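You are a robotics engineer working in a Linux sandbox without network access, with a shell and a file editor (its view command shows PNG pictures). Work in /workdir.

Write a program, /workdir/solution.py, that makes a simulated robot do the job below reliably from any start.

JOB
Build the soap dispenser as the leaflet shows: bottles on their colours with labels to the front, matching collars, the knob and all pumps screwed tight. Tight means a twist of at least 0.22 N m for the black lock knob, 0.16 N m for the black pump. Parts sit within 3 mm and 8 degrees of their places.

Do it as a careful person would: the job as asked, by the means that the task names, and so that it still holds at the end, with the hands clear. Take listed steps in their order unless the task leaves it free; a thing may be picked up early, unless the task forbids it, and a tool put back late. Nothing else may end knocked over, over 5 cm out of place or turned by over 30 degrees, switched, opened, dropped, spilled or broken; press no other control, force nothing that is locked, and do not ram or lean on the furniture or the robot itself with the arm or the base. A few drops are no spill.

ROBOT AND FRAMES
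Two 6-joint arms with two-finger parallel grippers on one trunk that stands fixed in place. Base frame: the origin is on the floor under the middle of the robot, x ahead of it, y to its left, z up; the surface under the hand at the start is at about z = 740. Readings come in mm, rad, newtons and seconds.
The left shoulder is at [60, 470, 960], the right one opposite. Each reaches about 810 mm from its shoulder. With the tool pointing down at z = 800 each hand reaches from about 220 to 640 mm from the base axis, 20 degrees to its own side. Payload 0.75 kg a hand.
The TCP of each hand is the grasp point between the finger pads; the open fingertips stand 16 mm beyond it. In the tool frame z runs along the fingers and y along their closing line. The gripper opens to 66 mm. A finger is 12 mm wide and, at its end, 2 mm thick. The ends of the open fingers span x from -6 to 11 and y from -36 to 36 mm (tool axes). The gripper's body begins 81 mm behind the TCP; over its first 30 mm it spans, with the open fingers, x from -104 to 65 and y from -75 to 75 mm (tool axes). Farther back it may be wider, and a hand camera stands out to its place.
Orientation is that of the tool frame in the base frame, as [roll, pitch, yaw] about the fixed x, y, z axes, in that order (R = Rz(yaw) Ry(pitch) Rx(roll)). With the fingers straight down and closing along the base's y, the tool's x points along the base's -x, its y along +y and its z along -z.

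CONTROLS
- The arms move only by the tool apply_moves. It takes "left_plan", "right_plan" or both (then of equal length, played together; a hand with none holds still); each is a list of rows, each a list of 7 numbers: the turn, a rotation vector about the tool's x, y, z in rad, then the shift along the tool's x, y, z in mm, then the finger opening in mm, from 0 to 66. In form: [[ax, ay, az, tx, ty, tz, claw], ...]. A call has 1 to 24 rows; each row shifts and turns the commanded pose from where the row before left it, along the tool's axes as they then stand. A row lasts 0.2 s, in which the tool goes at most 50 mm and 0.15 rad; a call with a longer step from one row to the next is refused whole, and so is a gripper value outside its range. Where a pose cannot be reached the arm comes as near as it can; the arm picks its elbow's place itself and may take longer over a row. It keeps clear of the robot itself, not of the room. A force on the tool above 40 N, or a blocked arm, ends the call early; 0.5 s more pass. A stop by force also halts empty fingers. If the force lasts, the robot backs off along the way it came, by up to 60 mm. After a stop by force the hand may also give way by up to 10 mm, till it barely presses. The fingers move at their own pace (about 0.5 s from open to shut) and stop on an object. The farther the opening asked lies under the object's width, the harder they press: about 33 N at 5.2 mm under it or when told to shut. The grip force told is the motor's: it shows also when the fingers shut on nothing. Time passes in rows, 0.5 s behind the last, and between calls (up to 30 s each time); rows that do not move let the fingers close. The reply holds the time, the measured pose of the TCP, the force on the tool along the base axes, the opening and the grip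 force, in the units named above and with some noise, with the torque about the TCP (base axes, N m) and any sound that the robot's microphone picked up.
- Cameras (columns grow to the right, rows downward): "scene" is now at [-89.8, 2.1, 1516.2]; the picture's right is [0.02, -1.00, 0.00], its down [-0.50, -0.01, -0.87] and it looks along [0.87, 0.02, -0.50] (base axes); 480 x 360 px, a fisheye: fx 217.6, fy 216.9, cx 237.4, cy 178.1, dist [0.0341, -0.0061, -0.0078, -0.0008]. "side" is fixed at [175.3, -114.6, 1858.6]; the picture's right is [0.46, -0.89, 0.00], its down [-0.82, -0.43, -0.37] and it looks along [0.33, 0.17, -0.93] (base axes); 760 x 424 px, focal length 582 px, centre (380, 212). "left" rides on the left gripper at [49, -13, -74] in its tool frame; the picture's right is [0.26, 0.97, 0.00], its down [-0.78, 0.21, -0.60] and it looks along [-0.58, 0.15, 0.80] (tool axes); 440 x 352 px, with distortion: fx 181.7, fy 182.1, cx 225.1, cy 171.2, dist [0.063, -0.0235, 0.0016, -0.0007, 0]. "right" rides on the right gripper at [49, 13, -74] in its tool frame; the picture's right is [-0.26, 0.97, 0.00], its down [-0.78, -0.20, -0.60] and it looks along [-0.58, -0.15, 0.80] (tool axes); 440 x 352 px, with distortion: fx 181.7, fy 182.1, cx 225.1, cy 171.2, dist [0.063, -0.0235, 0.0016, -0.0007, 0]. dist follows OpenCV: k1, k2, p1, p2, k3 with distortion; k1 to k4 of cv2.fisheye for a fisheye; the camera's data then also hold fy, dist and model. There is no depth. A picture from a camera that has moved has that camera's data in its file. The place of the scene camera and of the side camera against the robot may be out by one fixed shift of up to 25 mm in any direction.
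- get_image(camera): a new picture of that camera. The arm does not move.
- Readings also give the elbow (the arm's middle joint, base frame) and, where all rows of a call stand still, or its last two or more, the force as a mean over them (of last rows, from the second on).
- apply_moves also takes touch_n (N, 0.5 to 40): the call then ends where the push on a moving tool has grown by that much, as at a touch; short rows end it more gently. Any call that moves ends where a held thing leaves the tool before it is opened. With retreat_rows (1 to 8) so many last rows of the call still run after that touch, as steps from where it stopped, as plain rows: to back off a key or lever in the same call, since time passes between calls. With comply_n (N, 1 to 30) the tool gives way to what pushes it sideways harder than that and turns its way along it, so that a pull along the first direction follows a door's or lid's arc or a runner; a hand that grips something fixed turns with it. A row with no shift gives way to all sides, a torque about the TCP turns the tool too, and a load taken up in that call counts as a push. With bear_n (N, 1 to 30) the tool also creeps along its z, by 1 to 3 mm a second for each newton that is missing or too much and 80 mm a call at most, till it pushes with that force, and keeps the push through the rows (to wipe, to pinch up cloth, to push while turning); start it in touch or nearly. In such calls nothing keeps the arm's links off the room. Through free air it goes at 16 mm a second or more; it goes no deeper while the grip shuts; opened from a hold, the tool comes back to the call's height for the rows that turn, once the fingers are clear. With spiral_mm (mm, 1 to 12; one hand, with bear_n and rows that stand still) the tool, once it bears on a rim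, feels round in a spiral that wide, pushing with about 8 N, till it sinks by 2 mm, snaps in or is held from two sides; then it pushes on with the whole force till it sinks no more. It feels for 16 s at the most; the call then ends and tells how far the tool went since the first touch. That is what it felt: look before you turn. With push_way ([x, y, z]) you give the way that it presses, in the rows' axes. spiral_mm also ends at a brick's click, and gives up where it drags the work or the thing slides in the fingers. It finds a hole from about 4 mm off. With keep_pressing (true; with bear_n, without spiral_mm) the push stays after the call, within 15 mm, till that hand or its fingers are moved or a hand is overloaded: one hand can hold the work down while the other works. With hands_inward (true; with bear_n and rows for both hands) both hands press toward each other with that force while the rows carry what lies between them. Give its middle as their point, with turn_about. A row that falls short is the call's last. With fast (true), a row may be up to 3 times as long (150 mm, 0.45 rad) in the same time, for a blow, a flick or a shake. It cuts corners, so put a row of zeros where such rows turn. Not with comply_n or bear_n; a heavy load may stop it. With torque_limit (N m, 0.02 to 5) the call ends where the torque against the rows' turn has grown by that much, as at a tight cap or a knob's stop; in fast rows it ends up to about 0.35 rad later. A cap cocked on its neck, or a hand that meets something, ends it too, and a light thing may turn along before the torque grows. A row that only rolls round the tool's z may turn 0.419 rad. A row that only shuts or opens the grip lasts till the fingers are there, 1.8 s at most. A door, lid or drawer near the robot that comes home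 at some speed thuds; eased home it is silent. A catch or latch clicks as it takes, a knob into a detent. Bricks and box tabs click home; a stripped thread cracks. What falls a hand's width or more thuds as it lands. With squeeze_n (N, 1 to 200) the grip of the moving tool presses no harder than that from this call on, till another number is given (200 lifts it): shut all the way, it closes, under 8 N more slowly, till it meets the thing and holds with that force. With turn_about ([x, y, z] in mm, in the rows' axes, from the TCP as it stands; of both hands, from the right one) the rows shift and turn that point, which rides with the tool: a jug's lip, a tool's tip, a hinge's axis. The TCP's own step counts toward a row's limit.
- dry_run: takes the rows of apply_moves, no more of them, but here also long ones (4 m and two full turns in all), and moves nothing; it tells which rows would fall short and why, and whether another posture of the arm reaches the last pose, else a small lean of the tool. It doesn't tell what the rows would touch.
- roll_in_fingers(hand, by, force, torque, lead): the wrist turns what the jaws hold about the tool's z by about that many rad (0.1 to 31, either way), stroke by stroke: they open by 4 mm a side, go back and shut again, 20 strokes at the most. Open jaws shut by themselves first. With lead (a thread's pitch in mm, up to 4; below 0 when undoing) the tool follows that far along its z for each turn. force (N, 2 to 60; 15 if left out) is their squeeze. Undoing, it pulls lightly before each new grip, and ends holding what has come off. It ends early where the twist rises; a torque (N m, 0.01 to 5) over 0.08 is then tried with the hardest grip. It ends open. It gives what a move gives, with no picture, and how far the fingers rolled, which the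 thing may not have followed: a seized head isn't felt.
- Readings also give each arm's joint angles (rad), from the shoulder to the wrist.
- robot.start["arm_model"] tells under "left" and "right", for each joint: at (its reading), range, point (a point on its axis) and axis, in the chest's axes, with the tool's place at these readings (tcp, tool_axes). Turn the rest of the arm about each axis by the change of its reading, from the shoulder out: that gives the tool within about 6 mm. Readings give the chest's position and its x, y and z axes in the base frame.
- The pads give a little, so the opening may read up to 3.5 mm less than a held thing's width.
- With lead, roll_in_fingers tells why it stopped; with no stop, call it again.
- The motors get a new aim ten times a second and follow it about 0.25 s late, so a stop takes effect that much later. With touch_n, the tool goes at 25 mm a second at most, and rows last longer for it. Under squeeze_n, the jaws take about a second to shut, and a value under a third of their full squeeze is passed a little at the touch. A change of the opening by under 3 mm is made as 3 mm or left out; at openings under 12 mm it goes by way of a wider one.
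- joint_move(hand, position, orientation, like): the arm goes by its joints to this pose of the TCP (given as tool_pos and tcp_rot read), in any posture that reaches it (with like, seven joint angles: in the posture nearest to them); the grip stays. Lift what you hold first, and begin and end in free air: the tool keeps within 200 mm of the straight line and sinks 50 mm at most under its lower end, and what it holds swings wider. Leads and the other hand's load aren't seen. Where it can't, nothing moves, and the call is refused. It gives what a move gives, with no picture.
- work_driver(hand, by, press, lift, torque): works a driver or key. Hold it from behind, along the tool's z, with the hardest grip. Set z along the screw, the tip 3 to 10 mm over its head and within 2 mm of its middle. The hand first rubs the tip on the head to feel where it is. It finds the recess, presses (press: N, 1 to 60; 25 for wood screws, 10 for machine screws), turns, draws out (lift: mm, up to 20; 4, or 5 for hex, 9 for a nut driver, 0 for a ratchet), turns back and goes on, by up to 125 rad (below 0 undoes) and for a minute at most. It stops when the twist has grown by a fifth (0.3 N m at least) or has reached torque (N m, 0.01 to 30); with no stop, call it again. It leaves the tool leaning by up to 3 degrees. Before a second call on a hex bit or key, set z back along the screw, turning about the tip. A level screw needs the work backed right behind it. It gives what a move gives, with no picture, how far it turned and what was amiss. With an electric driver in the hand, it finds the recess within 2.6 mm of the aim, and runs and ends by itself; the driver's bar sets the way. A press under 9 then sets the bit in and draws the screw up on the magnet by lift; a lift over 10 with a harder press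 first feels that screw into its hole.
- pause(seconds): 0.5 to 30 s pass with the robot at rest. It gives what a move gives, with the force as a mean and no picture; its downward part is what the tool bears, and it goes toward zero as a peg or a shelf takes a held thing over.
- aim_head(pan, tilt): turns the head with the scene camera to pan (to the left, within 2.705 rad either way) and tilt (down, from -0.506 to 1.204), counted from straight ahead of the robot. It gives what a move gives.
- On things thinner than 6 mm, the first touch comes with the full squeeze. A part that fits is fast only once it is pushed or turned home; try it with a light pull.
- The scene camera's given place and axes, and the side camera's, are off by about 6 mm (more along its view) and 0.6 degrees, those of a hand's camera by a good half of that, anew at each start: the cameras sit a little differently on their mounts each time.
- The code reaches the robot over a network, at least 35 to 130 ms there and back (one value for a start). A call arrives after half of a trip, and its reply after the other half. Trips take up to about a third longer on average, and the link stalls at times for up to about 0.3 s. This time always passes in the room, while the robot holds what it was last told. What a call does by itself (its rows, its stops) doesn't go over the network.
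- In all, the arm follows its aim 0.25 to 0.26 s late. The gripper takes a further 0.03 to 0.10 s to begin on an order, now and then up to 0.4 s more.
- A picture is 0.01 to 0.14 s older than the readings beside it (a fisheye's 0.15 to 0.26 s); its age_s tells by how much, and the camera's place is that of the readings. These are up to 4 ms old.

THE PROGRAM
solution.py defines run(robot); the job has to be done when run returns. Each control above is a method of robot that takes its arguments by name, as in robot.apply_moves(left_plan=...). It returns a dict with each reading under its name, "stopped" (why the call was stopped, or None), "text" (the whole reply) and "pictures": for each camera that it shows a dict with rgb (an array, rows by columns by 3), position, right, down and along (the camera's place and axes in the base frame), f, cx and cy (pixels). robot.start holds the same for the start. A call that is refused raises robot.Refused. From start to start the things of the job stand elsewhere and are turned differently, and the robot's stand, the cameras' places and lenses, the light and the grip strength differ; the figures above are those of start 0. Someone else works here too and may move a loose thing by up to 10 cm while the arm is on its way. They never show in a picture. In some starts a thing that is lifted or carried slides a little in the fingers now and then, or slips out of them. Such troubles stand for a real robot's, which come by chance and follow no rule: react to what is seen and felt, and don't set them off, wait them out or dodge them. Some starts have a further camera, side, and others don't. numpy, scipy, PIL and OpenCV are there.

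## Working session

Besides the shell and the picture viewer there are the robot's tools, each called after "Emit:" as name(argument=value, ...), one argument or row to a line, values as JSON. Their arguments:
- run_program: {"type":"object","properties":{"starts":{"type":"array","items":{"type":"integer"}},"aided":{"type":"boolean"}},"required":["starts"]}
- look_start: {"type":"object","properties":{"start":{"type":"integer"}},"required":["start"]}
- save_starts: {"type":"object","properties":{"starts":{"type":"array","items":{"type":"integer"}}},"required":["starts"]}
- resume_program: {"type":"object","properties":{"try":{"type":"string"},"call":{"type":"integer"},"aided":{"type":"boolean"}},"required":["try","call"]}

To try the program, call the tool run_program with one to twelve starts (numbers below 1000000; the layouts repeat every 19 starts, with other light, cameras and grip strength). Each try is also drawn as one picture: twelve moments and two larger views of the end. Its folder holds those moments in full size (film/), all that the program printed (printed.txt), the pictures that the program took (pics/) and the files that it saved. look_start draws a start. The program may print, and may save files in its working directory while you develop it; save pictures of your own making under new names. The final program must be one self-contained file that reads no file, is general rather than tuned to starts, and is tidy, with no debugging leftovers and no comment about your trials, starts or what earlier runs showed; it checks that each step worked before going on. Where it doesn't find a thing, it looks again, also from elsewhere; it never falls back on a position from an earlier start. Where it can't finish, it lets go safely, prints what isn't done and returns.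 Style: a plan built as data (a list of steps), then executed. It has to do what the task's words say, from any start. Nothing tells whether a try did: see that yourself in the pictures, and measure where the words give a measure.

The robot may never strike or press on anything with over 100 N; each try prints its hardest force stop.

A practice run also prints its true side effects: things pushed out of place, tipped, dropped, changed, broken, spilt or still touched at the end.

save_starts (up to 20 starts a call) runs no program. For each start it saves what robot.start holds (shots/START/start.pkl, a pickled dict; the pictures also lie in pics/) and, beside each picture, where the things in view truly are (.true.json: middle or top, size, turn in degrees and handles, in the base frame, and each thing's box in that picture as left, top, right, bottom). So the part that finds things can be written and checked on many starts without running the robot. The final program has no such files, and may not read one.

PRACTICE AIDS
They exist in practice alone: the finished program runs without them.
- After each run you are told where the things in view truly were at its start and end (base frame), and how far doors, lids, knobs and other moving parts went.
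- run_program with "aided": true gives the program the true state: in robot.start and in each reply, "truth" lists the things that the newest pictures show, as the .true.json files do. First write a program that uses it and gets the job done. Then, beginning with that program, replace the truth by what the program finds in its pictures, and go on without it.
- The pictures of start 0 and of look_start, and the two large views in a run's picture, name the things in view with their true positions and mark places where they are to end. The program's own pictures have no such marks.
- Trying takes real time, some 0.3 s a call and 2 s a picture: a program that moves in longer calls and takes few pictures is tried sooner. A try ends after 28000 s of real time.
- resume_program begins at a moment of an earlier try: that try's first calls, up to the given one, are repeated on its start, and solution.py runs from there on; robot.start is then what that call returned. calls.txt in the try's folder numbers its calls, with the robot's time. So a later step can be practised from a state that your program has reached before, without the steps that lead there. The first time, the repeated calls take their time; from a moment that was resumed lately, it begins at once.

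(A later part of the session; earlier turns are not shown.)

```bash
cd /workdir; cat src/30_shapes.py src/40_belief.py
```

```text
# ---------------------------------------------------------------- shapes (mm, each in its own frame)

TABLE = 740.0
COLOURS = ("orange", "green", "blue")
BOTTLES, COLLARS = ([f"{colour} {part}" for colour in COLOURS] for part in ("bottle", "collar"))
TINTS = (*COLOURS, "black", "white", "wood", "metal", "shade")
BLACK, METAL = TINTS.index("black"), TINTS.index("metal")
POCKET_X = {"orange": -85.0, "green": 0.0, "blue": 85.0}
POCKET_Y, POST_Y = -16.0, 40.0
FLOOR, WALL_TOP, SHOULDERS, PLATE_TOP, NECK_TOP, STUD_TOP = 10.0, 24.0, 110.0, 114.0, 137.0, 128.0
PLATFORM_EDGE = 180.0
RACK_HOLES, RACK_TOP, REST_TOP = (-74.0, 0.0, 74.0), 108.0, 14.0


class Solid:
    """A box or an upright rod. Holes are (x, y, radius); a traced solid's outline is sought in pictures."""

    def __init__(self, tint, x, y, z, is_rod=False, bevel=0.0, holes=(), traced=True, pitch=0.0):
        spans = np.array([x, y, z], float)
        self.tint, self.is_rod, self.bevel, self.traced = tint, is_rod, bevel, traced
        self.half = (spans[:, 1] - spans[:, 0]) / 2
        self.frame = frame(rx(pitch), spans.mean(1))
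        self.holes = [(np.array(hole[:2]) - spans.mean(1)[:2], hole[2]) for hole in holes]

    def rim(self, corners, height, facing):
        """Edges round a prism: both ends, and the normals of the two faces that meet there."""
        corners = np.c_[corners, np.zeros(len(corners))]
        ends = np.roll(corners, -1, 0)
        sides = facing * unit(np.cross(ends - corners, UP))
        edges = [(a + up * height * UP, b + up * height * UP, n, up * UP)
                 for up in (-1, 1) for a, b, n in zip(corners, ends, sides)]
        if facing > 0 and height > 0.5:
            edges += [(a - height * UP, a + height * UP, n, m) for a, n, m in zip(corners, sides, np.roll(sides, 1, 0))]
        return edges

    def edge_samples(self):
        """Rows of point, tangent, two face normals and bevel."""
        core = self.half - self.bevel
        corners = circle(core[0]) if self.is_rod else np.array([[1, 1], [-1, 1], [-1, -1], [1, -1]]) * core[:2]
        edges = [(*edge, self.bevel) for edge in self.rim(corners, core[2], 1)]
        for centre, radius in self.holes:
            edges += [(*edge, 0.0) for edge in self.rim(centre + circle(radius), self.half[2], -1)]
        R, rows = self.frame[:3, :3], []
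        for a, b, first, second, bevel in edges:
            count = int(np.clip(norm(b - a) / 2.5, 1, 10 if self.is_rod else 50))
            rows += [[*apply(self.frame, a + (b - a) * (k + 0.5) / count), *R @ (b - a) / count,
                      *R @ first, *R @ second, bevel] for k in range(count)]
        return np.array(rows)

    def skin(self):
        """Points on the solid's sides."""
        levels = np.linspace(-self.half[2], self.half[2], int(self.half[2] / 8) + 2)
        if self.is_rod:
            ring = circle(self.half[0], 10 if self.half[0] > 4 else 3)
        else:
            xs, ys = (np.linspace(-half, half, int(half / 9) + 2) for half in self.half[:2])
            ring = [(x, y) for x in xs for y in ys if x in xs[[0, -1]] or y in ys[[0, -1]]]
        return apply(self.frame, [(*point, z) for point in ring for z in levels])


def circle(radius, count=40):
    angles = np.arange(count) * 2 * np.pi / count
    return radius * np.c_[np.cos(angles), np.sin(angles)]


def about(middle, half):
    return middle - half, middle + half


def rod(tint, radius, z, at=(0, 0), **more):
    return Solid(tint, about(at[0], radius), about(at[1], radius), z, is_rod=True, **more)


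class Shape:
    def __init__(self, solids):
        self.solids, self.tints = solids, np.array([TINTS.index(solid.tint or "metal") for solid in solids])
        traced = [(k, solid.edge_samples()) for k, solid in enumerate(solids) if solid.traced]
        self.edges = np.vstack([rows for _, rows in traced] or [np.zeros((0, 13))])
        self.owner = np.array([k for k, rows in traced for _ in rows], int)
        self.skin = np.vstack([solid.skin() for solid in solids if solid.half.min() > 0.5])

    def outline(self, eye):
        """The edge samples that form outlines as seen from eye: points, tangents, outward ways, solids."""
        sight = eye - self.edges[:, :3]
        chosen = (np.sum(self.edges[:, 6:9] * sight, 1) > 0) != (np.sum(self.edges[:, 9:12] * sight, 1) > 0)
        edges = self.edges[chosen]
        outward = unit(np.cross(edges[:, 3:6], sight[chosen]))
        outward *= np.sign(np.sum(outward * (edges[:, 6:9] + edges[:, 9:12]), 1))[:, None]
        return edges[:, :3] + edges[:, 12:] * outward, edges[:, 3:6], outward, self.owner[chosen]


def faced(tint, x, y, z, side_tint=None, **more):
    """A solid of which only the top face is traced."""
    return [Solid(side_tint, x, y, (z[0], z[1] - 0.1), traced=False, **more), Solid(tint, x, y, (z[1] - 0.1, z[1]), **more)]


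def stand_shape():
    solids = [Solid("metal", (-130, 130), (-55, 55), (0, FLOOR), traced=False),
              rod("metal", 7, (FLOOR, SHOULDERS), (0, POST_Y), traced=False),
              rod("metal", 4, (SHOULDERS, STUD_TOP), (0, POST_Y), traced=False)]
    for colour, x in POCKET_X.items():
        solids.append(Solid(colour, about(x, 23.2), about(POCKET_Y, 23.2), (FLOOR, FLOOR + 0.4)))
        for side in (-28.25, 28.25):
            solids += faced("metal", about(x + side, 1.5), about(POCKET_Y, 29.75), (FLOOR, WALL_TOP), "metal")
            solids += faced("metal", about(x, 29.75), about(POCKET_Y + side, 1.5), (FLOOR, WALL_TOP), "metal")
    return Shape(solids)


def bottle_shape(colour, *label):
    return Shape([Solid(colour, (-26, 26), (-26, 26), (0, 100), bevel=3.2),
                  rod(colour, 11.8, (100, 127), bevel=0.8), rod("shade", 9.75, (127, 127.1)), *label])


SHAPES = {
    "stand": stand_shape(),
    "plate": Shape(faced("metal", (-119.6, 119.6), (-26.7, 26.7), (0, 4), holes=[(x, 0, 13.2) for x in POCKET_X.values()])
                   + faced("metal", (-15.9, 15.9), (26.7, 69.8), (0, 4), holes=[(0, POST_Y - POCKET_Y, 5)])),
    "rest": Shape([*(Solid("wood", about(x, 8), (-35, 35), (0, REST_TOP - 0.5), traced=False) for x in (-52, 52)),
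                   Solid("wood", (-44, 44), (-12, 12), (0, 8), traced=False)]),
    "knob": Shape([rod("black", 14, (0, 18.2), bevel=2.2)]),
    "pump": Shape([rod("black", 16.4, (-0.2, 18.8), bevel=2.2), rod("black", 11.5, (32.7, 44), bevel=1.2),
                   Solid("black", (-4.2, 4.2), (-34, 0), (36.5, 43), bevel=1.5), rod("metal", 4.5, (18, 32), traced=False),
                   rod("white", 5.5, (-23, 0)), rod("white", 2.5, (-94, -23))]),
    "pump body": Shape([rod("black", 18.5, (-2, 21), traced=False), rod("black", 14, (21, 46), traced=False)]),
    "rack": Shape([Solid("wood", (-110, 110), (-22, 22), (96, RACK_TOP), bevel=1.0),
                   Solid("wood", (-110, 110), (-35, 35), (0, 8.5), bevel=1.5),
                   Solid("wood", (-110, -102), (-22, 22), (8, 96)), Solid("wood", (102, 110), (-22, 22), (8, 96))]),
    "leaflet": Shape([Solid("white", (-210, 210), about(-29, 1), about(132.5, 148.5), pitch=-0.47),
                      Solid("white", (-200, 200), (-20, 96), (0, 100), traced=False)]),
    "room": Shape([Solid("black", (-300, PLATFORM_EDGE), (-620, 620), (770, 828), traced=False)]),
    "dispenser": Shape([Solid(None, (-120, 120), (-45, 55), (0, 135), traced=False)]),
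    "wall": Shape([Solid(None, (-300, 1000), (-5, 5), (TABLE, 1600), traced=False)]),
    **{f"{colour} bottle": bottle_shape(colour) for colour in COLOURS},
    **{f"{colour} collar": Shape([rod(colour, 19.8, (0.2, 8.8), holes=[(0, 0, 12.7)])]) for colour in COLOURS},
}
LABELLED = {f"{colour} bottle": bottle_shape(colour, Solid("white", (-20, 20), (-26.3, -26), (28, 84.5))) for colour in COLOURS}


class Scenery:
    """The solids of the known things at their places, for casting rays and measuring clearance."""

    def __init__(self, things):
        things = [thing for thing in things if thing.known]
        self.solids = [solid for thing in things for solid in thing.shape.solids]
        self.frames = np.vstack([thing.pose() @ [solid.frame for solid in thing.shape.solids] for thing in things])
        self.half = np.array([solid.half for solid in self.solids])
        self.is_rod = np.array([solid.is_rod for solid in self.solids])
        self.tints = np.concatenate([*(thing.shape.tints for thing in things), [METAL]])
        counts = np.cumsum([0] + [len(thing.shape.solids) for thing in things])
        self.first = dict(zip(things, counts))

    def first_hits(self, eye, targets):
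        """For the ray from eye through each target, the index of the solid that it meets first (or -1) and how far off."""
        ways, nearest, hits = unit(targets - eye), np.full(len(targets), np.inf), np.full(len(targets), -1)
        for k, solid in enumerate(self.solids):
            R, centre = self.frames[k, :3, :3], self.frames[k, :3, 3]
            near = np.flatnonzero(norm(centre - eye) ** 2 - np.maximum(ways @ (centre - eye), 0) ** 2 < solid.half @ solid.half)
            if not len(near):
                continue
            origin, way, half = (eye - centre) @ R, ways[near] @ R + 1e-12, solid.half - 0.3 * solid.bevel
            low, high = (-np.sign(way) * half - origin) / way, (np.sign(way) * half - origin) / way
            enter, leave = low.max(1), high.min(1)
            if solid.is_rod:
                a, b = np.sum(way[:, :2] ** 2, 1), way[:, :2] @ origin[:2]
                root = np.sqrt(np.maximum(b * b - a * (origin[:2] @ origin[:2] - half[0] ** 2), 0))
                enter, leave = np.maximum(enter, (-b - root) / a), np.minimum(leave, (-b + root) / a)
            met = (enter < leave) & (enter > 0) & (enter < nearest[near])
            for middle, radius in solid.holes:
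                met &= np.max([norm(origin[:2] + way[:, :2] * t[:, None] - middle) for t in (enter, leave)], 0) > radius
            nearest[near[met]], hits[near[met]] = enter[met], k
        return hits, nearest

    def gaps(self, points, radii=0.0, cap=30.0, floor=TABLE):
        """How far balls are from the nearest solid or the table, up to cap."""
        radii = np.broadcast_to(radii, points.shape[:-1]).ravel()
        flat = points.reshape(-1, 3)
        gaps = np.minimum(flat[:, 2] - floor - radii, cap)
        low, high = (flat - radii[:, None]).min(0), (flat + radii[:, None]).max(0)
        extent = np.einsum("kij,kj->ki", np.abs(self.frames[:, :3, :3]), self.half) + cap
        centres = self.frames[:, :3, 3]
        for k in np.flatnonzero(np.all((centres - extent < high) & (centres + extent > low), 1) & (self.half.min(1) > 0.5)):
            near = np.flatnonzero(flat[:, 2] - radii < centres[k, 2] + extent[k, 2])
            beyond = np.abs((flat[near] - centres[k]) @ self.frames[k, :3, :3])
            if self.is_rod[k]:
                beyond[:, 0], beyond[:, 1] = np.hypot(beyond[:, 0], beyond[:, 1]), -1e3
            beyond -= self.half[k]
            gaps[near] = np.minimum(gaps[near], norm(np.maximum(beyond, 0)) + np.minimum(beyond.max(1), 0) - radii[near])
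        return gaps.reshape(points.shape[:-1])

# ---------------------------------------------------------------- what is known, and how well

# Doubts about a pose: turns about, then shifts along, the axes of what carries it.
SURE = np.zeros(6)
STANDING = np.array([0.001, 0.001, 0.15, 8.0, 8.0, 0.2])
LYING = np.array([0.15, 0.15, 0.15, 8.0, 8.0, 3.0])
SEATED = np.array([0.006, 0.006, 0.012, 0.4, 0.4, 0.2])
SET_DOWN = np.array([0.012, 0.012, 0.03, 0.8, 0.8, 1.0])
PERCHED = np.array([0.03, 0.03, 0.2, 1.5, 1.5, 2.0])
GRIPPED = np.array([0.03, 0.08, 0.04, 2.0, 0.7, 2.0])
TURNED = np.array([0.008, 0.008, 0.2, 0.5, 0.5, 0.6])
JOSTLED = np.array([0.0, 0.0, 0.005, 0.7, 0.7, 0.0])
JOINT_DOUBT = np.radians([1.5, 1.0, 1.0, 2.5, 2.0, 2.5])
POSTURE_DOUBT = np.radians([0.07, 0.07, 0.07, 0.12, 0.12, 0.12])
HAND_CAMERA_DOUBT = np.array([0.006, 0.006, 0.006, 6.0, 4.0, 7.0])
SCENE_CAMERA_DOUBT = np.array([0.011, 0.011, 0.011, 15.0, 15.0, 17.0])


class Belief:
    """Corrections to the joints, the cameras and the things' poses, with their joint covariance."""

    def __init__(self):
        self.state, self.spread = np.zeros(0), np.zeros((0, 0))

    def add(self, doubt):
        part = slice(len(self.state), len(self.state) + len(doubt))
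        self.state, self.spread = np.pad(self.state, (0, len(doubt))), np.pad(self.spread, (0, len(doubt)))
        self.fade(part, 0.0, doubt)
        return part

    def saved(self):
        return self.state.copy(), self.spread.copy()

    def restore(self, saved):
        self.state, self.spread = saved[0].copy(), saved[1].copy()

    def fade(self, part, keep, doubt):
        """Keeps a share of a part's corrections and adds fresh doubt."""
        self.state[part] *= keep
        self.spread[part, :] *= keep
        self.spread[:, part] *= keep
        self.spread[part, part] += np.diag(np.square(doubt))


class Calibration:
    """An arm's true frame: the read joints with a lasting offset and one that changes with the posture."""

    def __init__(self, belief, side, read_joints):
        self.belief, self.side, self.read_joints = belief, side, read_joints
        self.lasting, self.passing = belief.add(JOINT_DOUBT), belief.add(POSTURE_DOUBT)
        self.posture = np.zeros(6)

    def offsets(self):
        return self.belief.state[self.lasting] + self.belief.state[self.passing]

    def note_posture(self):
        keep = np.exp(-norm(self.read_joints() - self.posture) / 1.2)
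        self.belief.fade(self.passing, keep, POSTURE_DOUBT * np.sqrt(1 - keep ** 2))
        self.posture = self.read_joints()

    def place(self):
        """The pose, and its twist for each correction."""
        pose, axes, points = arm_frames(self.side, self.read_joints() + self.offsets())
        twists = np.zeros((6, len(self.belief.state)))
        twists[:, self.lasting] = twists[:, self.passing] = np.c_[axes, np.cross(points, axes)].T
        return pose, twists


class Thing:
    """Something with a pose, carried by the table (None), another thing or an arm's calibration."""

    def __init__(self, belief, kind):
        self.belief, self.kind, self.shape, self.part = belief, kind, SHAPES.get(kind), belief.add(SURE)
        self.carrier, self.pivot, self.rest, self.known = None, np.eye(4), np.eye(4), False
        self.slack, self.fixed, self.astray, self.fallen = SURE, False, False, False
        self.label_votes, self.spout_votes, self.sightings, self.turned, self.handling = np.zeros(4), 0.0, 0, 0.0, None

    @property
    def held(self):
        return isinstance(self.carrier, Calibration)

    @property
    def found(self):
        return self.known and not self.astray

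    @property
    def proven(self):
        return self.found and self.sightings > 1

    def put(self, pose, doubt, carrier=None):
        local = inverse(carrier.place()[0]) @ pose if carrier else pose
        self.pivot = frame(p=(0, 0, 0) if isinstance(carrier, Calibration) and self.shape else local[:3, 3])
        self.carrier, self.rest, self.known = carrier, inverse(self.pivot) @ local, True
        self.slack, self.astray = doubt, False
        self.belief.fade(self.part, 0.0, doubt)

    def doubt(self, more):
        self.belief.fade(self.part, 1.0, more)

    def place(self):
        base, twists = self.carrier.place() if self.carrier else (np.eye(4), np.zeros((6, len(self.belief.state))))
        moved = base @ self.pivot @ nudge(self.belief.state[self.part])
        axes = base[:3, :3].T
        twists[:, self.part] = np.r_[np.c_[axes, np.cross(moved[:3, 3], axes)], np.c_[0 * axes, axes]].T
        return moved @ self.rest, twists

    def pose(self):
        return self.place()[0]


def fixture(kind, pose):
    """A thing at a pose that is beyond doubt."""
    thing = Thing(Belief(), kind)
    thing.put(pose, SURE)
    return thing


class Camera(Thing):
    def __init__(self, belief):
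        super().__init__(belief, "camera")
        self.greys, self.mounted, self.last_open_view = [], False, None

    def mount(self, picture, doubt, hand=None):
        axes = Rotation.from_matrix(np.transpose([picture[name] for name in ("right", "down", "along")])).as_matrix()
        self.put(frame(axes, picture["position"]), doubt, hand)
```

```bash
cd /workdir; cat src/50_vision.py src/55_search.py
```

```text
# ---------------------------------------------------------------- pictures

# Of two tints that meet at an outline, the earlier one tells what to look for.
ORDER = {tint: rank for rank, tint in enumerate(("shade", *TINTS[:-1], None))}
CONTRASTS = np.array([[1, 0, -1], [-0.8, 1.6, -0.8], [-1, 0, 1], [-0.4] * 3, [0.4] * 3, [1, 0, -1], [0.33] * 3, [-0.4] * 3])
BLEED = np.array([0.3, 0.3, 0.3, 0.22, 0.0, 0.1, 0.0, 0.3])  # pixels that a tint loses to its surroundings
TELLING = np.array([1, 1, 1, 1, 0.4, 1, 1, 1])  # white parts look grey in the shade
NEAR = 450.0  # a thing farther from the camera is not judged by its match
# A finger at y > 0 with the jaws shut: its straight outlines (ends and outward way), and its two convex parts.
FINGER_EDGES = np.array([[[8.3, 2.5, 14.63], [13.4, 12.69, -9.99], [1, 1, 0]], [[5.35, 0, 16.26], [-1.77, -0.18, 15.81], [0, 0, 1]],
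                         [[-4.0, 0.51, 9.69], [-16.95, 4.15, -25.93], [-1, 0, 0]]])
FINGER_PARTS = [np.array(part) + [0.5, 0, -0.8] for part in (
    [[7.5, 0, 17], [7.6, 2, 17], [-2.5, 0, 17], [-2.5, 2, 17], [19, 5, -36], [18.6, 24, -36], [-27, 7, -52], [-27, 28, -52]],
    [[15, 4, -24], [15, 19, -24], [26, 6, -42], [26, 29, -42], [27, 7, -52], [27, 30, -52], [-27, 7, -52], [-27, 30, -52],
     [-27, 8, -80], [-27, 30, -80], [15, 8, -68], [15, 30, -68]])]


def ramp(value, low, high):
    return np.clip((value - low) / (high - low), 0, 1)


class Outline:
    """Outline samples of one thing, in its frame, each with the tint that marks it and that tint's side."""

    def __init__(self, thing, points, tangents, outward, tints, signs):
        self.thing, self.points, self.tangents, self.outward = thing, points, tangents, outward
        self.tints, self.signs = tints, signs

    def __len__(self):
        return len(self.points)

    def only(self, chosen):
        return Outline(self.thing, *(a[chosen] for a in (self.points, self.tangents, self.outward, self.tints, self.signs)))


class View:
    """A picture and the camera that took it."""

    def __init__(self, picture, camera, hand=None, opening=OPEN):
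        self.lens, self.camera, self.hand, self.opening = picture, camera, hand, opening
        self.height, self.width = picture["rgb"].shape[:2]
        self.refresh()
        rgb = cv2.GaussianBlur(picture["rgb"].astype(np.float32), (0, 0), 0.6)
        self.mask_fingers()
        rgb /= self.table_colour(rgb)
        light = rgb.mean(2)
        self.light, self.contrast = light + 0.15, np.einsum("hwc,kc->khw", rgb, CONTRASTS).astype(np.float32)
        red, green, blue = np.moveaxis(rgb, 2, 0) / (light + 0.1)
        level = np.log(light + 0.05)
        self.likeness = np.array([
            ramp(red - blue, 0.2, 0.7) * ramp(red - green, 0.15, 0.45),
            ramp(green - np.maximum(red, blue), 0.06, 0.3), ramp(blue - red, 0.12, 0.5),
            ramp(light, 0.85, 0.3) * ramp(np.ptp(rgb, axis=2), 0.25, 0.15), ramp(light, 1.0, 1.35),
            ramp(red - blue, 0.2, 0.5) * ramp(red - green, 0.5, 0.38), 4 * level, -2 * level], np.float32)

    def refresh(self):
        self.pose, self.twists = self.camera.place()
        self.eye = self.pose[:3, 3]

    def is_near(self, thing, within=NEAR):
        return norm(thing.pose()[:3, 3] - self.eye) < within

    def project(self, points):
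        return self.through_lens((points - self.eye) @ self.pose[:3, :3])

    def through_lens(self, local):
        flat = local[..., :2] / np.maximum(local[..., 2:], 0.5)
        k, square = self.lens["dist"], np.sum(flat ** 2, -1, keepdims=True)
        if self.lens["model"] == "fisheye":
            angle = np.arctan(np.sqrt(square))
            flat = flat * angle / np.sqrt(square + 1e-12) * np.polyval([*k[3::-1], 1], angle ** 2)
        else:
            skew = np.array([k[3], k[2]])
            flat = flat * (np.polyval([k[4], k[1], k[0], 1], np.minimum(square, 3)) + 2 * np.clip(flat, -2, 2) @ skew[:, None]) \
                + np.minimum(square, 3) * skew
        return flat * [self.lens["f"], self.lens["fy"]] + [self.lens["cx"], self.lens["cy"]]

    def on_level(self, pixels, z):
        """Where the rays of pixels meet a level plane."""
        matrix = np.array([[self.lens["f"], 0, self.lens["cx"]], [0, self.lens["fy"], self.lens["cy"]], [0, 0, 1]])
        undistort = cv2.fisheye.undistortPoints if self.lens["model"] == "fisheye" else cv2.undistortPoints
        flat = undistort(np.asarray(pixels, float).reshape(-1, 1, 2), matrix, np.array(self.lens["dist"], float))[:, 0]
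        rays = np.c_[flat, np.ones(len(flat))] @ self.pose[:3, :3].T
        return self.eye + rays * (z - self.eye[2]) / np.minimum(rays[:, 2:], -1e-3)

    def mask_fingers(self):
        hidden = np.zeros((self.height, self.width), np.uint8)
        for side in (-1, 1) if self.hand else ():
            for part in FINGER_PARTS:
                corners = (part + [0, self.opening / 2, 0]) * [1, side, 1]
                lines = corners[:, None, None] + (corners[None, :, None] - corners[:, None, None]) * np.linspace(0, 0.5, 5)[:, None]
                pixels = self.project(apply(self.hand.place()[0], lines.reshape(-1, 3)))
                cv2.fillConvexPoly(hidden, cv2.convexHull(np.clip(pixels, -2000, 2000).astype(np.int32)), 1)
        self.clear = 1 - cv2.dilate(hidden, np.ones((5, 5), np.uint8))
        self.clear[[0, 1, -2, -1], :] = self.clear[:, [0, 1, -2, -1]] = 0

    def table_colour(self, rgb):
        """The camera's colour of the bare table, from its pictures so far."""
        spots = np.mgrid[220:700:12, -550:550:12, TABLE:TABLE + 1].reshape(3, -1).T
        pixels = self.project(spots)
        seen = self.pick(rgb, pixels[self.pick(self.clear, pixels) > 0])
        if len(seen) > 300 and self.eye[2] > TABLE + 270:
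            self.camera.greys.append(np.median(seen, 0))
        return np.median(self.camera.greys or [np.median(rgb, (0, 1))], 0).astype(np.float32)

    def pick(self, image, pixels, layers=None):
        u = np.clip(pixels[..., 0] + 0.5, 0, self.width - 1).astype(int)
        v = np.clip(pixels[..., 1] + 0.5, 0, self.height - 1).astype(int)
        return image[v, u] if layers is None else image[layers, v, u]

    def blend(self, images, layers, pixels):
        corner = np.floor(pixels)
        u, v = np.moveaxis(pixels - corner, -1, 0)
        return sum(weight * self.pick(images, corner + step, layers) for step, weight in
                   (((0, 0), (1 - u) * (1 - v)), ((1, 0), u * (1 - v)), ((0, 1), (1 - u) * v), ((1, 1), u * v)))

    def image_of(self, outline, pose):
        """The samples' places in the room and the picture, their normals, lengths and the pixels in a mm."""
        points = apply(pose, outline.points)
        pixels = self.project(points)
        along = self.project(apply(pose, outline.points + 0.1 * outline.tangents)) - pixels
        across = self.project(apply(pose, outline.points + 0.1 * outline.outward)) - pixels
        normals = unit(along[:, ::-1] * [1, -1])
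        scale = 10 * np.sum(normals * across, 1)
        return points, pixels, normals * np.sign(scale)[:, None], 10 * norm(along), np.abs(scale) + 1e-6

    def bare_outline(self, thing, pose, spacing):
        """A thing's outline, spacing pixels apart, as if nothing hid it; and the solid of each sample."""
        points, tangents, outward, owner = thing.shape.outline(apply(inverse(pose), self.eye))
        outline = Outline(thing, points, tangents, outward, thing.shape.tints[owner], np.ones(len(points)))
        chosen = np.diff(np.cumsum(self.image_of(outline, pose)[3]) // spacing, prepend=-1) > 0
        return outline.only(chosen), owner[chosen]

    def trace(self, thing, scenery):
        """The part of a thing's outline that this picture should show."""
        pose = thing.pose()
        outline, owner = self.bare_outline(thing, pose, 2.0)
        points, pixels, normals, _, scale = self.image_of(outline, pose)
        shown = np.all([self.pick(self.clear, pixels + k * normals) > 0 for k in (-1.5, 1.5)], 0)
        shown &= (points - self.eye) @ self.pose[:3, 2] > 25
        outline, owner, points, step = outline.only(shown), owner[shown], points[shown], np.maximum(1.2, 1.5 / scale[shown])
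        outward = outline.outward @ pose[:3, :3].T
        depth = np.minimum(step, np.array([solid.half.min() for solid in thing.shape.solids])[owner])
        beside = np.r_[points - depth[:, None] * outward, points + step[:, None] * outward]
        inside, outside = scenery.first_hits(self.eye, beside)[0].reshape(2, -1)
        ranks, tints = np.array([ORDER[solid.tint] for solid in scenery.solids] + [ORDER[None]]), scenery.tints
        own = ranks[inside] < ranks[outside]
        outline.tints, outline.signs = np.where(own, tints[inside], tints[outside]), np.where(own, 1, -1)
        return outline.only((inside == scenery.first[thing] + owner) & (ranks[inside] != ranks[outside]))

    def finger_outline(self):
        rows = [[*(a + (b - a) * share + [0, self.opening / 2, 0]) * [1, side, 1], *(b - a) * [1, side, 1] / 10, *out * [1, side, 1]]
                for side in (-1, 1) for a, b, out in FINGER_EDGES for share in np.linspace(0, 1, 14)]
        points, tangents, outward = np.hsplit(np.array(rows), 3)
        return Outline(self.hand, points, tangents, unit(outward), np.full(len(rows), BLACK), np.ones(len(rows)))

    def agreement(self, tints, signs, pixels, across):
        """From -1 to 1: how well the tints on both sides of pixels match an outline there."""
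        step = self.pick(self.likeness, pixels - across, tints) - self.pick(self.likeness, pixels + across, tints)
        step = np.clip(np.where(tints == METAL, np.abs(step), signs * step), -1, 1)
        return np.where(self.pick(self.clear, pixels) > 0, step, 0.2)

    def edges_near(self, outline, pixels, normals, reach):
        """How far along its normal each sample's edge lies, and how plain that edge is."""
        offsets = np.arange(-reach - 1.5, reach + 1.6, 0.5)
        probes = pixels[:, None] + normals[:, None] * offsets[:, None]
        profile = self.blend(self.contrast, outline.tints[:, None], probes)
        step = (profile[:, :-4] - profile[:, 4:]) / self.pick(self.light, pixels)[:, None]
        step = np.where(outline.tints[:, None] == METAL, np.abs(step), outline.signs[:, None] * step)
        left, middle, right = step[:, :-2], step[:, 1:-1], step[:, 2:]
        peaks = middle * ((middle >= left) & (middle > right))
        best = np.argmax(peaks * np.exp(-0.5 * (offsets[3:-3] / (reach + 0.5)) ** 2), 1)[:, None]
        left, middle, right, peak = (np.take_along_axis(a, best, 1)[:, 0] for a in (left, middle, right, peaks))
        found = offsets[3:-3][best[:, 0]] + 0.25 * np.clip((right - left) / np.maximum(2 * middle - left - right, 1e-6), -1, 1)
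        return found + outline.signs * BLEED[outline.tints], ramp(peak, 0.04, 0.16)

    def slopes(self, outline):
        """The samples in the picture, and how their pixels move with each correction."""
        pose, twists = outline.thing.place()
        points, pixels, normals, _, scale = self.image_of(outline, pose)
        gradient = np.stack([self.project(points + 0.1 * axis) - pixels for axis in np.eye(3)], -1) * 10
        return pixels, normals, scale, np.concatenate([np.cross(points[:, None], gradient), gradient], -1) @ (twists - self.twists)

    def align(self, outlines, belief):
        """Tries shifts along the most doubtful ways and moves the belief to the one that matches best."""
        pixels, normals, _, slopes = (np.concatenate(a) for a in zip(*map(self.slopes, outlines)))
        some = slice(None, None, len(pixels) // 250 + 1)
        tints, signs = (np.concatenate([getattr(o, name) for o in outlines])[some] for name in ("tints", "signs"))
        pixels, normals, slopes = pixels[some], normals[some], slopes[some]
        flat = slopes.reshape(-1, slopes.shape[-1])
        variances, ways = np.linalg.eigh(flat @ belief.spread @ flat.T)
        sizes = np.sqrt(np.maximum(variances[-3:], 1e-9) / len(pixels))
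        if sizes[-1] < 1.0:
            return
        modes = belief.spread @ flat.T @ ways[:, -3:] / np.sqrt(np.maximum(variances[-3:], 1e-9))
        gap = max(2.0, sizes.prod() ** (1 / 3) / 3.5)
        trials = np.stack(np.meshgrid(*[np.arange(-(3.5 * s // gap), 3.5 * s // gap + 1) * gap / s for s in sizes]), -1).reshape(-1, 3)
        moved = pixels + np.einsum("nik,tk->tni", slopes @ modes, trials)
        scores = self.agreement(tints, signs, moved, gap * normals).mean(1) - 0.006 * np.sum(trials ** 2, 1)
        belief.state += modes @ trials[np.argmax(scores)]
        self.refresh()

    def refine(self, outlines, belief, prior, reaches):
        """Draws the outlines onto the edges; gives the new covariance."""
        for reach in reaches:
            information, pull = 0, 0
            for outline in outlines:
                pixels, normals, scale, slopes = self.slopes(outline)
                found, plain = self.edges_near(outline, pixels, normals, reach)
                noise = np.hypot(0.35, 0.25 * scale) * np.where(outline.tints == METAL, 2, 1)
                weights = plain / (1 + (found / (0.3 * reach + 0.5 * noise)) ** 2)
                weights /= noise ** 2 * max(1, plain.sum() / 12)
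                slopes = np.einsum("ni,nik->nk", normals, slopes)
                information = information + slopes.T @ (weights[:, None] * slopes)
                pull = pull + slopes.T @ (weights * (found + slopes @ (belief.state - prior)))
            spread = np.linalg.solve(np.eye(len(prior)) + belief.spread @ information, belief.spread)
            belief.state = prior + spread @ pull
            self.refresh()
        return (spread + spread.T) / 2

    def match(self, outline):
        """The share of an outline that lies on edges of the right tint."""
        _, pixels, normals, _, scale = self.image_of(outline, outline.thing.place()[0])
        found, plain = self.edges_near(outline, pixels, normals, 2.5)
        tinted = ramp(self.agreement(outline.tints, outline.signs, pixels, np.maximum(1.5, 1.5 * scale)[:, None] * normals), 0.02, 0.2)
        return np.average(plain * tinted * (np.abs(found) < 1.2 + 0.5 * scale), weights=TELLING[outline.tints])


def fit(view, sought, things, belief, least=0.45):
    """Fits things to a picture. Gives the match and the outline's size of each that the picture should show."""
    def outlines():
        scenery = Scenery(things)
        return [outline for outline in (view.trace(thing, scenery) for thing in sought) if len(outline) >= 8]

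    view.refresh()
    prior, shown = belief.state.copy(), outlines()
    if shown:
        view.align(shown, belief)
        view.refine(outlines() or shown, belief, prior, (6, 4, 3))
        shown = outlines()
    good = [outline for outline in shown if view.match(outline) > least]
    if good:
        belief.spread = view.refine(good, belief, prior, (3, 2, 2))
    else:
        belief.state = prior
        view.refresh()
    return {outline.thing: (view.match(outline), len(outline)) for outline in shown}


def quality(seen):
    return sum(match * size ** 0.5 for match, size in seen.values()) / (sum(size ** 0.5 for _, size in seen.values()) + 2)


def extent(seen):
    return sum(size for _, size in seen.values())


def refit(view, seen, sought, things, belief, start, doubts, gain, least=0):
    """Fits again from start with more doubt, and keeps that only where it matches clearly better."""
    kept = belief.saved()
    belief.restore(start)
    for part, doubt in doubts:
        belief.fade(part, 1.0, doubt)
    again = fit(view, sought, things, belief)
    if extent(again) > least and quality(again) > max(0.55, quality({thing: seen[thing] for thing in sought if thing in seen}) + gain):
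        return {**{thing: seen[thing] for thing in seen if thing not in sought}, **again}
    belief.restore(kept)
    view.refresh()
    return seen


def observe(view, things, belief):
    """Fits the known things to a picture, allowing for a camera or single things that are farther off than believed."""
    sought = [thing for thing in things if thing.known and len(thing.shape.edges) and not (view.hand and thing.kind == "leaflet")]
    start = belief.saved()
    seen = fit(view, sought, things, belief)
    if view.hand and seen and quality(seen) < 0.65:
        doubts = [(view.hand.lasting, 0.4 * JOINT_DOUBT)] + [(thing.part, 0.3 * thing.slack) for thing in seen]
        seen = refit(view, seen, sought, things, belief, start, doubts, 0.1)
    for thing in sought:
        family = [other for other in sought if thing in (other, other.carrier)]
        for scale, least in ((1, 20), (3.5, 100 if thing.fixed else 40)):
            shown = {other: seen[other] for other in family if other in seen}
            if view.is_near(thing) and not (thing.fixed and thing.carrier) and extent(shown) > 20 and quality(shown) < 0.5:
                doubts = [(thing.part, scale * thing.slack * [1, 1, 1, 1, 1, 1 / scale])]
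                seen = refit(view, seen, family, things, belief, belief.saved(), doubts, 0.2, least)
    return seen


def fit_mount(view, belief):
    """Finds where the hand's camera sits from the open fingers in its picture."""
    prior, fingers = belief.state.copy(), view.finger_outline()
    view.clear[:] = 1
    for _ in range(3):
        view.align([fingers], belief)
        spread = view.refine([fingers], belief, prior, (8, 6, 4, 3, 2))
        found = view.match(fingers) > 0.85
        if found:
            break
    belief.state, belief.spread = (belief.state, spread) if found else (prior, belief.spread)
    view.refresh()
    view.mask_fingers()
    return found


# ---------------------------------------------------------------- finding things anywhere in a picture

WORK_AREA = np.array([[150.0, -760.0], [860.0, 680.0]])
LABEL_POINTS = np.mgrid[-15:16:6, -26.3:-26, 34:80:9].reshape(3, -1).T
SPOUT_POINTS = np.mgrid[-8:9:8, -31:-16:3.5, 40:41].reshape(3, -1).T  # along the spout and on both sides of it
SPOUT_TURNS = np.array([frame(rz(angle)) for angle in np.arange(72) * np.pi / 36])


class Lookout:
    """How to seek a kind of thing: the tint at a mark on it, the size of a search cell, the ways it may rest, the merit asked,
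    its doubt, how far from a shoulder it may be, and how many outline samples are ample."""

    def __init__(self, tint, mark, cell, rests, least, doubt=STANDING, reach=720, ample=70):
        self.tint, self.mark, self.cell = TINTS.index(tint), np.array(mark, float), cell
        self.rests, self.least, self.doubt, self.reach, self.ample = rests, least, doubt, reach, ample


def headings(count, span=2 * np.pi, first=0.0, height=0.0, tilt=np.eye(3)):
    return [frame(rz(first + span * k / count) @ tilt, (0, 0, TABLE + height)) for k in range(count)]


LYING_PUMPS = [rest for roll in (0.37, 2.77) for rest in headings(24, height=16.4, tilt=ry(1.53) @ rz(roll))]
LYING_BOTTLES = headings(24, height=26, tilt=ry(np.pi / 2))
LOOKOUTS = {
    "leaflet": Lookout("white", (0, -29, 132), 80, headings(11, 1.4, -2.2), 0.4, STANDING * [1, 1, 1, 2, 2, 1], 1100),
    "rack": Lookout("wood", (0, 0, RACK_TOP), 50, headings(20, np.pi), 0.6),
    "stand": Lookout("green", (0, POCKET_Y, FLOOR), 40, headings(48), 0.55),
    "plate": Lookout("metal", (22, 0, 4), 50, headings(48, height=REST_TOP), 0.68, ample=140),
    "knob": Lookout("black", (0, 0, 12), 30, headings(1), 0.85),
    "pump": Lookout("black", (0, 0, 9), 30, LYING_PUMPS, 0.68, LYING),
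    **{f"{colour} bottle": Lookout(colour, (0, 0, 80), 40, headings(7, np.pi / 2), 0.55) for colour in COLOURS},
    **{f"{colour} collar": Lookout(colour, (0, 0, 9), 30, headings(1), 0.75) for colour in COLOURS},
}
AFTER_A_FALL = {
    "plate": Lookout("metal", (22, 0, 4), 50, headings(48), 0.68),
    **{f"{colour} bottle": Lookout(colour, (0, 0, 70), 50, LYING_BOTTLES, 0.55, LYING) for colour in COLOURS},
}


def search_cells(view, lookout, scenery, near):
    """Middles of the cells in which the picture shows the tint of a mark and no known thing explains it."""
    level = apply(lookout.rests[0], lookout.mark)[2]
    likeness = view.likeness[lookout.tint]
    if lookout.tint == METAL:
        likeness = likeness - cv2.blur(likeness, (31, 31))
    pixels = np.argwhere((likeness > 0.25) & (view.clear > 0))[:, ::-1]
    if not len(pixels):
        return []
    points = view.on_level(pixels[::len(pixels) // 6000 + 1], level)
    points = points[np.all((points[:, :2] > WORK_AREA[0]) & (points[:, :2] < WORK_AREA[1]), 1)]
    points = points[np.min([norm((points - shoulder(side))[:, :2]) for side in SIDE], 0) < lookout.reach]
    if near is not None:
        points = points[norm(points[:, :2] - near[:2]) < 190]
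    hits, depths = scenery.first_hits(view.eye, points)
    points = points[(hits < 0) | ((scenery.tints[hits] != lookout.tint) & (depths > norm(points - view.eye)))]
    cells, counts = np.unique(np.round(points[:, :2] / lookout.cell), axis=0, return_counts=True)
    return [np.r_[cells[k] * lookout.cell, level] for k in np.argsort(-counts)[:60] if counts[k] > 1]


def best_shift(view, thing, pose, mark, reach):
    """The level shift of a pose at which its outline agrees best with the picture: agreement and new pose."""
    spot = apply(pose, mark)
    pixel = view.project(spot)
    rate = max(np.sqrt(abs(np.linalg.det(view.project(spot + np.eye(3)[:2]) - pixel))), 0.05)
    step = max(reach / 4, 1 / rate)
    outline, _ = view.bare_outline(thing, pose, max(1.5, rate * norm(np.ptp(thing.shape.skin, axis=0)) / 25))
    _, pixels, normals, _, _ = view.image_of(outline, pose)
    offsets = np.arange(-np.ceil(reach / step), np.ceil(reach / step) + 1) * step
    shifts = np.stack(np.meshgrid(offsets, offsets, [0]), -1).reshape(-1, 3)
    moved = pixels + (view.project(spot + shifts) - pixel)[:, None]
    scores = view.agreement(outline.tints, outline.signs, moved, max(1.2, 0.8 * step * rate) * normals).mean(1)
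    return scores.max(), shifted(pose, shifts[np.argmax(scores)])


def guesses_on_table(view, thing, lookout, scenery, near):
    """Poses that a loose thing may have: agreement, pose, doubt and carrier."""
    poses = [shifted(rest, (cell - apply(rest, lookout.mark)) * [1, 1, 0])
             for cell in search_cells(view, lookout, scenery, near) for rest in lookout.rests]
    return [(*best_shift(view, thing, pose, lookout.mark, lookout.cell / 2), lookout.doubt, None) for pose in poses]


def guesses_in_rack(view, thing, rack):
    poses = [rack.pose() @ frame(rz(angle), (x, 0, RACK_TOP)) for x in RACK_HOLES for angle in np.arange(16) * np.pi / 8]
    return [(*best_shift(view, thing, pose, (0, 0, 25), 2.0), PERCHED, rack) for pose in poses]


def guesses_in_fingers(view, thing):
    """A held thing may have swung about the closing line, and slid along the fingers."""
    tool = thing.carrier.place()[0]
    poses = [tool @ frame(ry(swing), (0, 0, thing.handling.depth + slide)) @ frame(p=(0, 0, -thing.handling.depth)) @ inverse(tool) @ thing.pose()
             for swing in np.arange(-12, 13) * 0.1 for slide in (-6, 0, 6)]
    return [(*best_shift(view, thing, pose, thing.handling.pinch, 5.0), GRIPPED, thing.carrier) for pose in poses]


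def guesses_on_seat(view, thing):
    """A thing that was set on another may have stuck on its way down, askew."""
    tilts = [np.eye(3)] + [turned(tilt * rz(k * np.pi / 4)[0]) for tilt in (0.2, 0.4) for k in range(8)]
    poses = [lifted(thing.pose() @ frame(tilt), rise) for tilt in tilts for rise in (0, 8, 16, 24)]
    return [(*best_shift(view, thing, pose, LOOKOUTS[thing.kind].mark, 5.0), 2 * PERCHED, thing.carrier) for pose in poses]


def try_guess(view, probe, things, belief, pose, doubt, carrier):
    """Fits a guess to the picture and takes it back; gives its merit and its fitted pose."""
    saved = belief.saved()
    probe.put(pose, doubt, carrier)
    prior, merit = belief.state.copy(), 0.0
    for reaches in ((5, 4, 3), (3, 2), ()):
        outline = view.trace(probe, Scenery([*things, probe]))
        if len(outline) < 8:
            break
        if reaches:
            view.refine([outline], belief, prior, reaches)
        else:
            whole = len(view.bare_outline(probe, probe.pose(), 2.0)[0])
            merit = view.match(outline) * min(1.0, len(outline) / np.clip(0.6 * whole, 22, 45 if carrier else LOOKOUTS[probe.kind].ample)) ** 0.5
    pose = probe.pose()
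    belief.restore(saved)
    view.refresh()
    return merit, pose


def search(view, thing, things, belief, near=None):
    """Seeks a thing all over a picture, or near a place, and puts it where it is found."""
    probe, things = copy.copy(thing), [other for other in things if other is not thing and not other.astray]
    probe.shape, scenery = SHAPES[thing.kind], Scenery(things)
    if thing.held:
        guesses = guesses_in_fingers(view, probe)
    else:
        guesses = guesses_on_table(view, probe, LOOKOUTS[thing.kind], scenery, near)
        if thing.fallen and thing.kind in AFTER_A_FALL:
            guesses += guesses_on_table(view, probe, AFTER_A_FALL[thing.kind], scenery, near)
        if thing.carrier and thing.carrier.kind == "stand":
            guesses += guesses_on_seat(view, probe)
        if thing.kind == "pump":
            guesses += [guess for rack in things if rack.kind == "rack" and rack.known for guess in guesses_in_rack(view, probe, rack)]
    tried, best = [], (LOOKOUTS[thing.kind].least, None)
    for agreement, pose, doubt, carrier in sorted(guesses, key=lambda guess: -guess[0])[:300]:
        skin = apply(pose, probe.shape.skin)
        if agreement < 0.15 or len(tried) == 10:
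            break
        if any(norm(skin - other).max() < 14 for other in tried) or sum(norm(skin - other).min() < 60 for other in tried) > 3:
            continue
        room = 0 if carrier else 8
        if scenery.gaps(apply(pose, [LOOKOUTS[thing.kind].mark]), floor=0)[0] > room and scenery.gaps(skin, floor=0).min() > -12:
            tried.append(skin)
            merit, fitted = try_guess(view, probe, things, belief, pose, doubt, carrier)
            if merit > best[0]:
                best = merit, (fitted, doubt, carrier)
    if best[1]:
        thing.put(*best[1])
        thing.sightings, thing.spout_votes = 0, 0.0
        if not thing.carrier:
            thing.shape, thing.label_votes = probe.shape, np.zeros(4)
    return bool(best[1])


def label_votes(view, bottle, scenery):
    """For each of a bottle's four faces: above 0 where the picture shows paper, below 0 where it shows none."""
    votes, own = np.zeros(4), scenery.first[bottle] + np.arange(len(bottle.shape.solids))
    for k in range(4):
        face = bottle.pose() @ frame(rz(k * np.pi / 2))
        points = apply(face, LABEL_POINTS)
        pixels = view.project(points)
        shown = (view.pick(view.clear, pixels) > 0) & np.isin(scenery.first_hits(view.eye, points)[0], own)
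        facing = unit(view.eye - points.mean(0)) @ -face[:3, 1]
        if facing > 0.15 and shown.sum() > 8:
            bare = np.mean(view.pick(view.likeness[bottle.shape.tints[0]], pixels[shown]) > 0.6)
            votes[k] = (1 - 2 * bare) * min(1.0, shown.mean() * cv2.contourArea(cv2.convexHull(pixels.astype(np.float32))) / 40)
    return votes


def note_label(view, bottle, scenery):
    """Once the label's face is seen, or the three others are, the bottle's frame is turned to have it in front."""
    votes = bottle.label_votes = np.clip(bottle.label_votes + label_votes(view, bottle, scenery), -1.5, 1.5)
    face = int(np.argmax(votes))
    if votes[face] > 0.6 or np.sort(votes)[2] < -0.6 < votes[face]:
        bottle.rest, bottle.label_votes = bottle.rest @ frame(rz(face * np.pi / 2)), np.roll(votes, -face)
        bottle.shape = LABELLED[bottle.kind]


def spout_votes(view, pump, things):
    """For each turn of a pump about its axis: above 0 where the picture shows a black strip in the spout's place, below 0 where not."""
    scenery = Scenery([*(thing for thing in things if thing is not pump), fixture("pump body", pump.pose())])
    points = apply_each(pump.pose() @ SPOUT_TURNS, SPOUT_POINTS).reshape(-1, 3)
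    pixels, (hits, depths) = view.project(points), scenery.first_hits(view.eye, points)
    telling = (view.pick(view.clear, pixels) > 0) & (depths > norm(points - view.eye)) & (scenery.tints[hits] != BLACK)
    black = (telling * view.pick(view.likeness[BLACK], pixels)).reshape(len(SPOUT_TURNS), 3, -1)
    votes = black[:, 1] * (2 - 0.5 * (black[:, 0] + black[:, 2])) - telling.reshape(black.shape)[:, 1]
    return votes.mean(1) - np.any(points[:, 2].reshape(len(votes), -1) < TABLE - 8, 1)


def note_spout(view, pump, things):
    """Turns a pump about its axis where the pictures show its spout elsewhere than believed."""
    votes = pump.spout_votes = 0.6 * pump.spout_votes + spout_votes(view, pump, things)
    best = np.argmax(votes + 0.5 * (np.roll(votes, 1) + np.roll(votes, -1)))
    if votes[best] > max(0.3, votes[[-1, 0, 1]].max() + 0.5):
        pump.put(pump.pose() @ SPOUT_TURNS[best], np.maximum(pump.slack, TURNED) * 0.5, pump.carrier)
        pump.spout_votes = np.roll(votes, -best)
```

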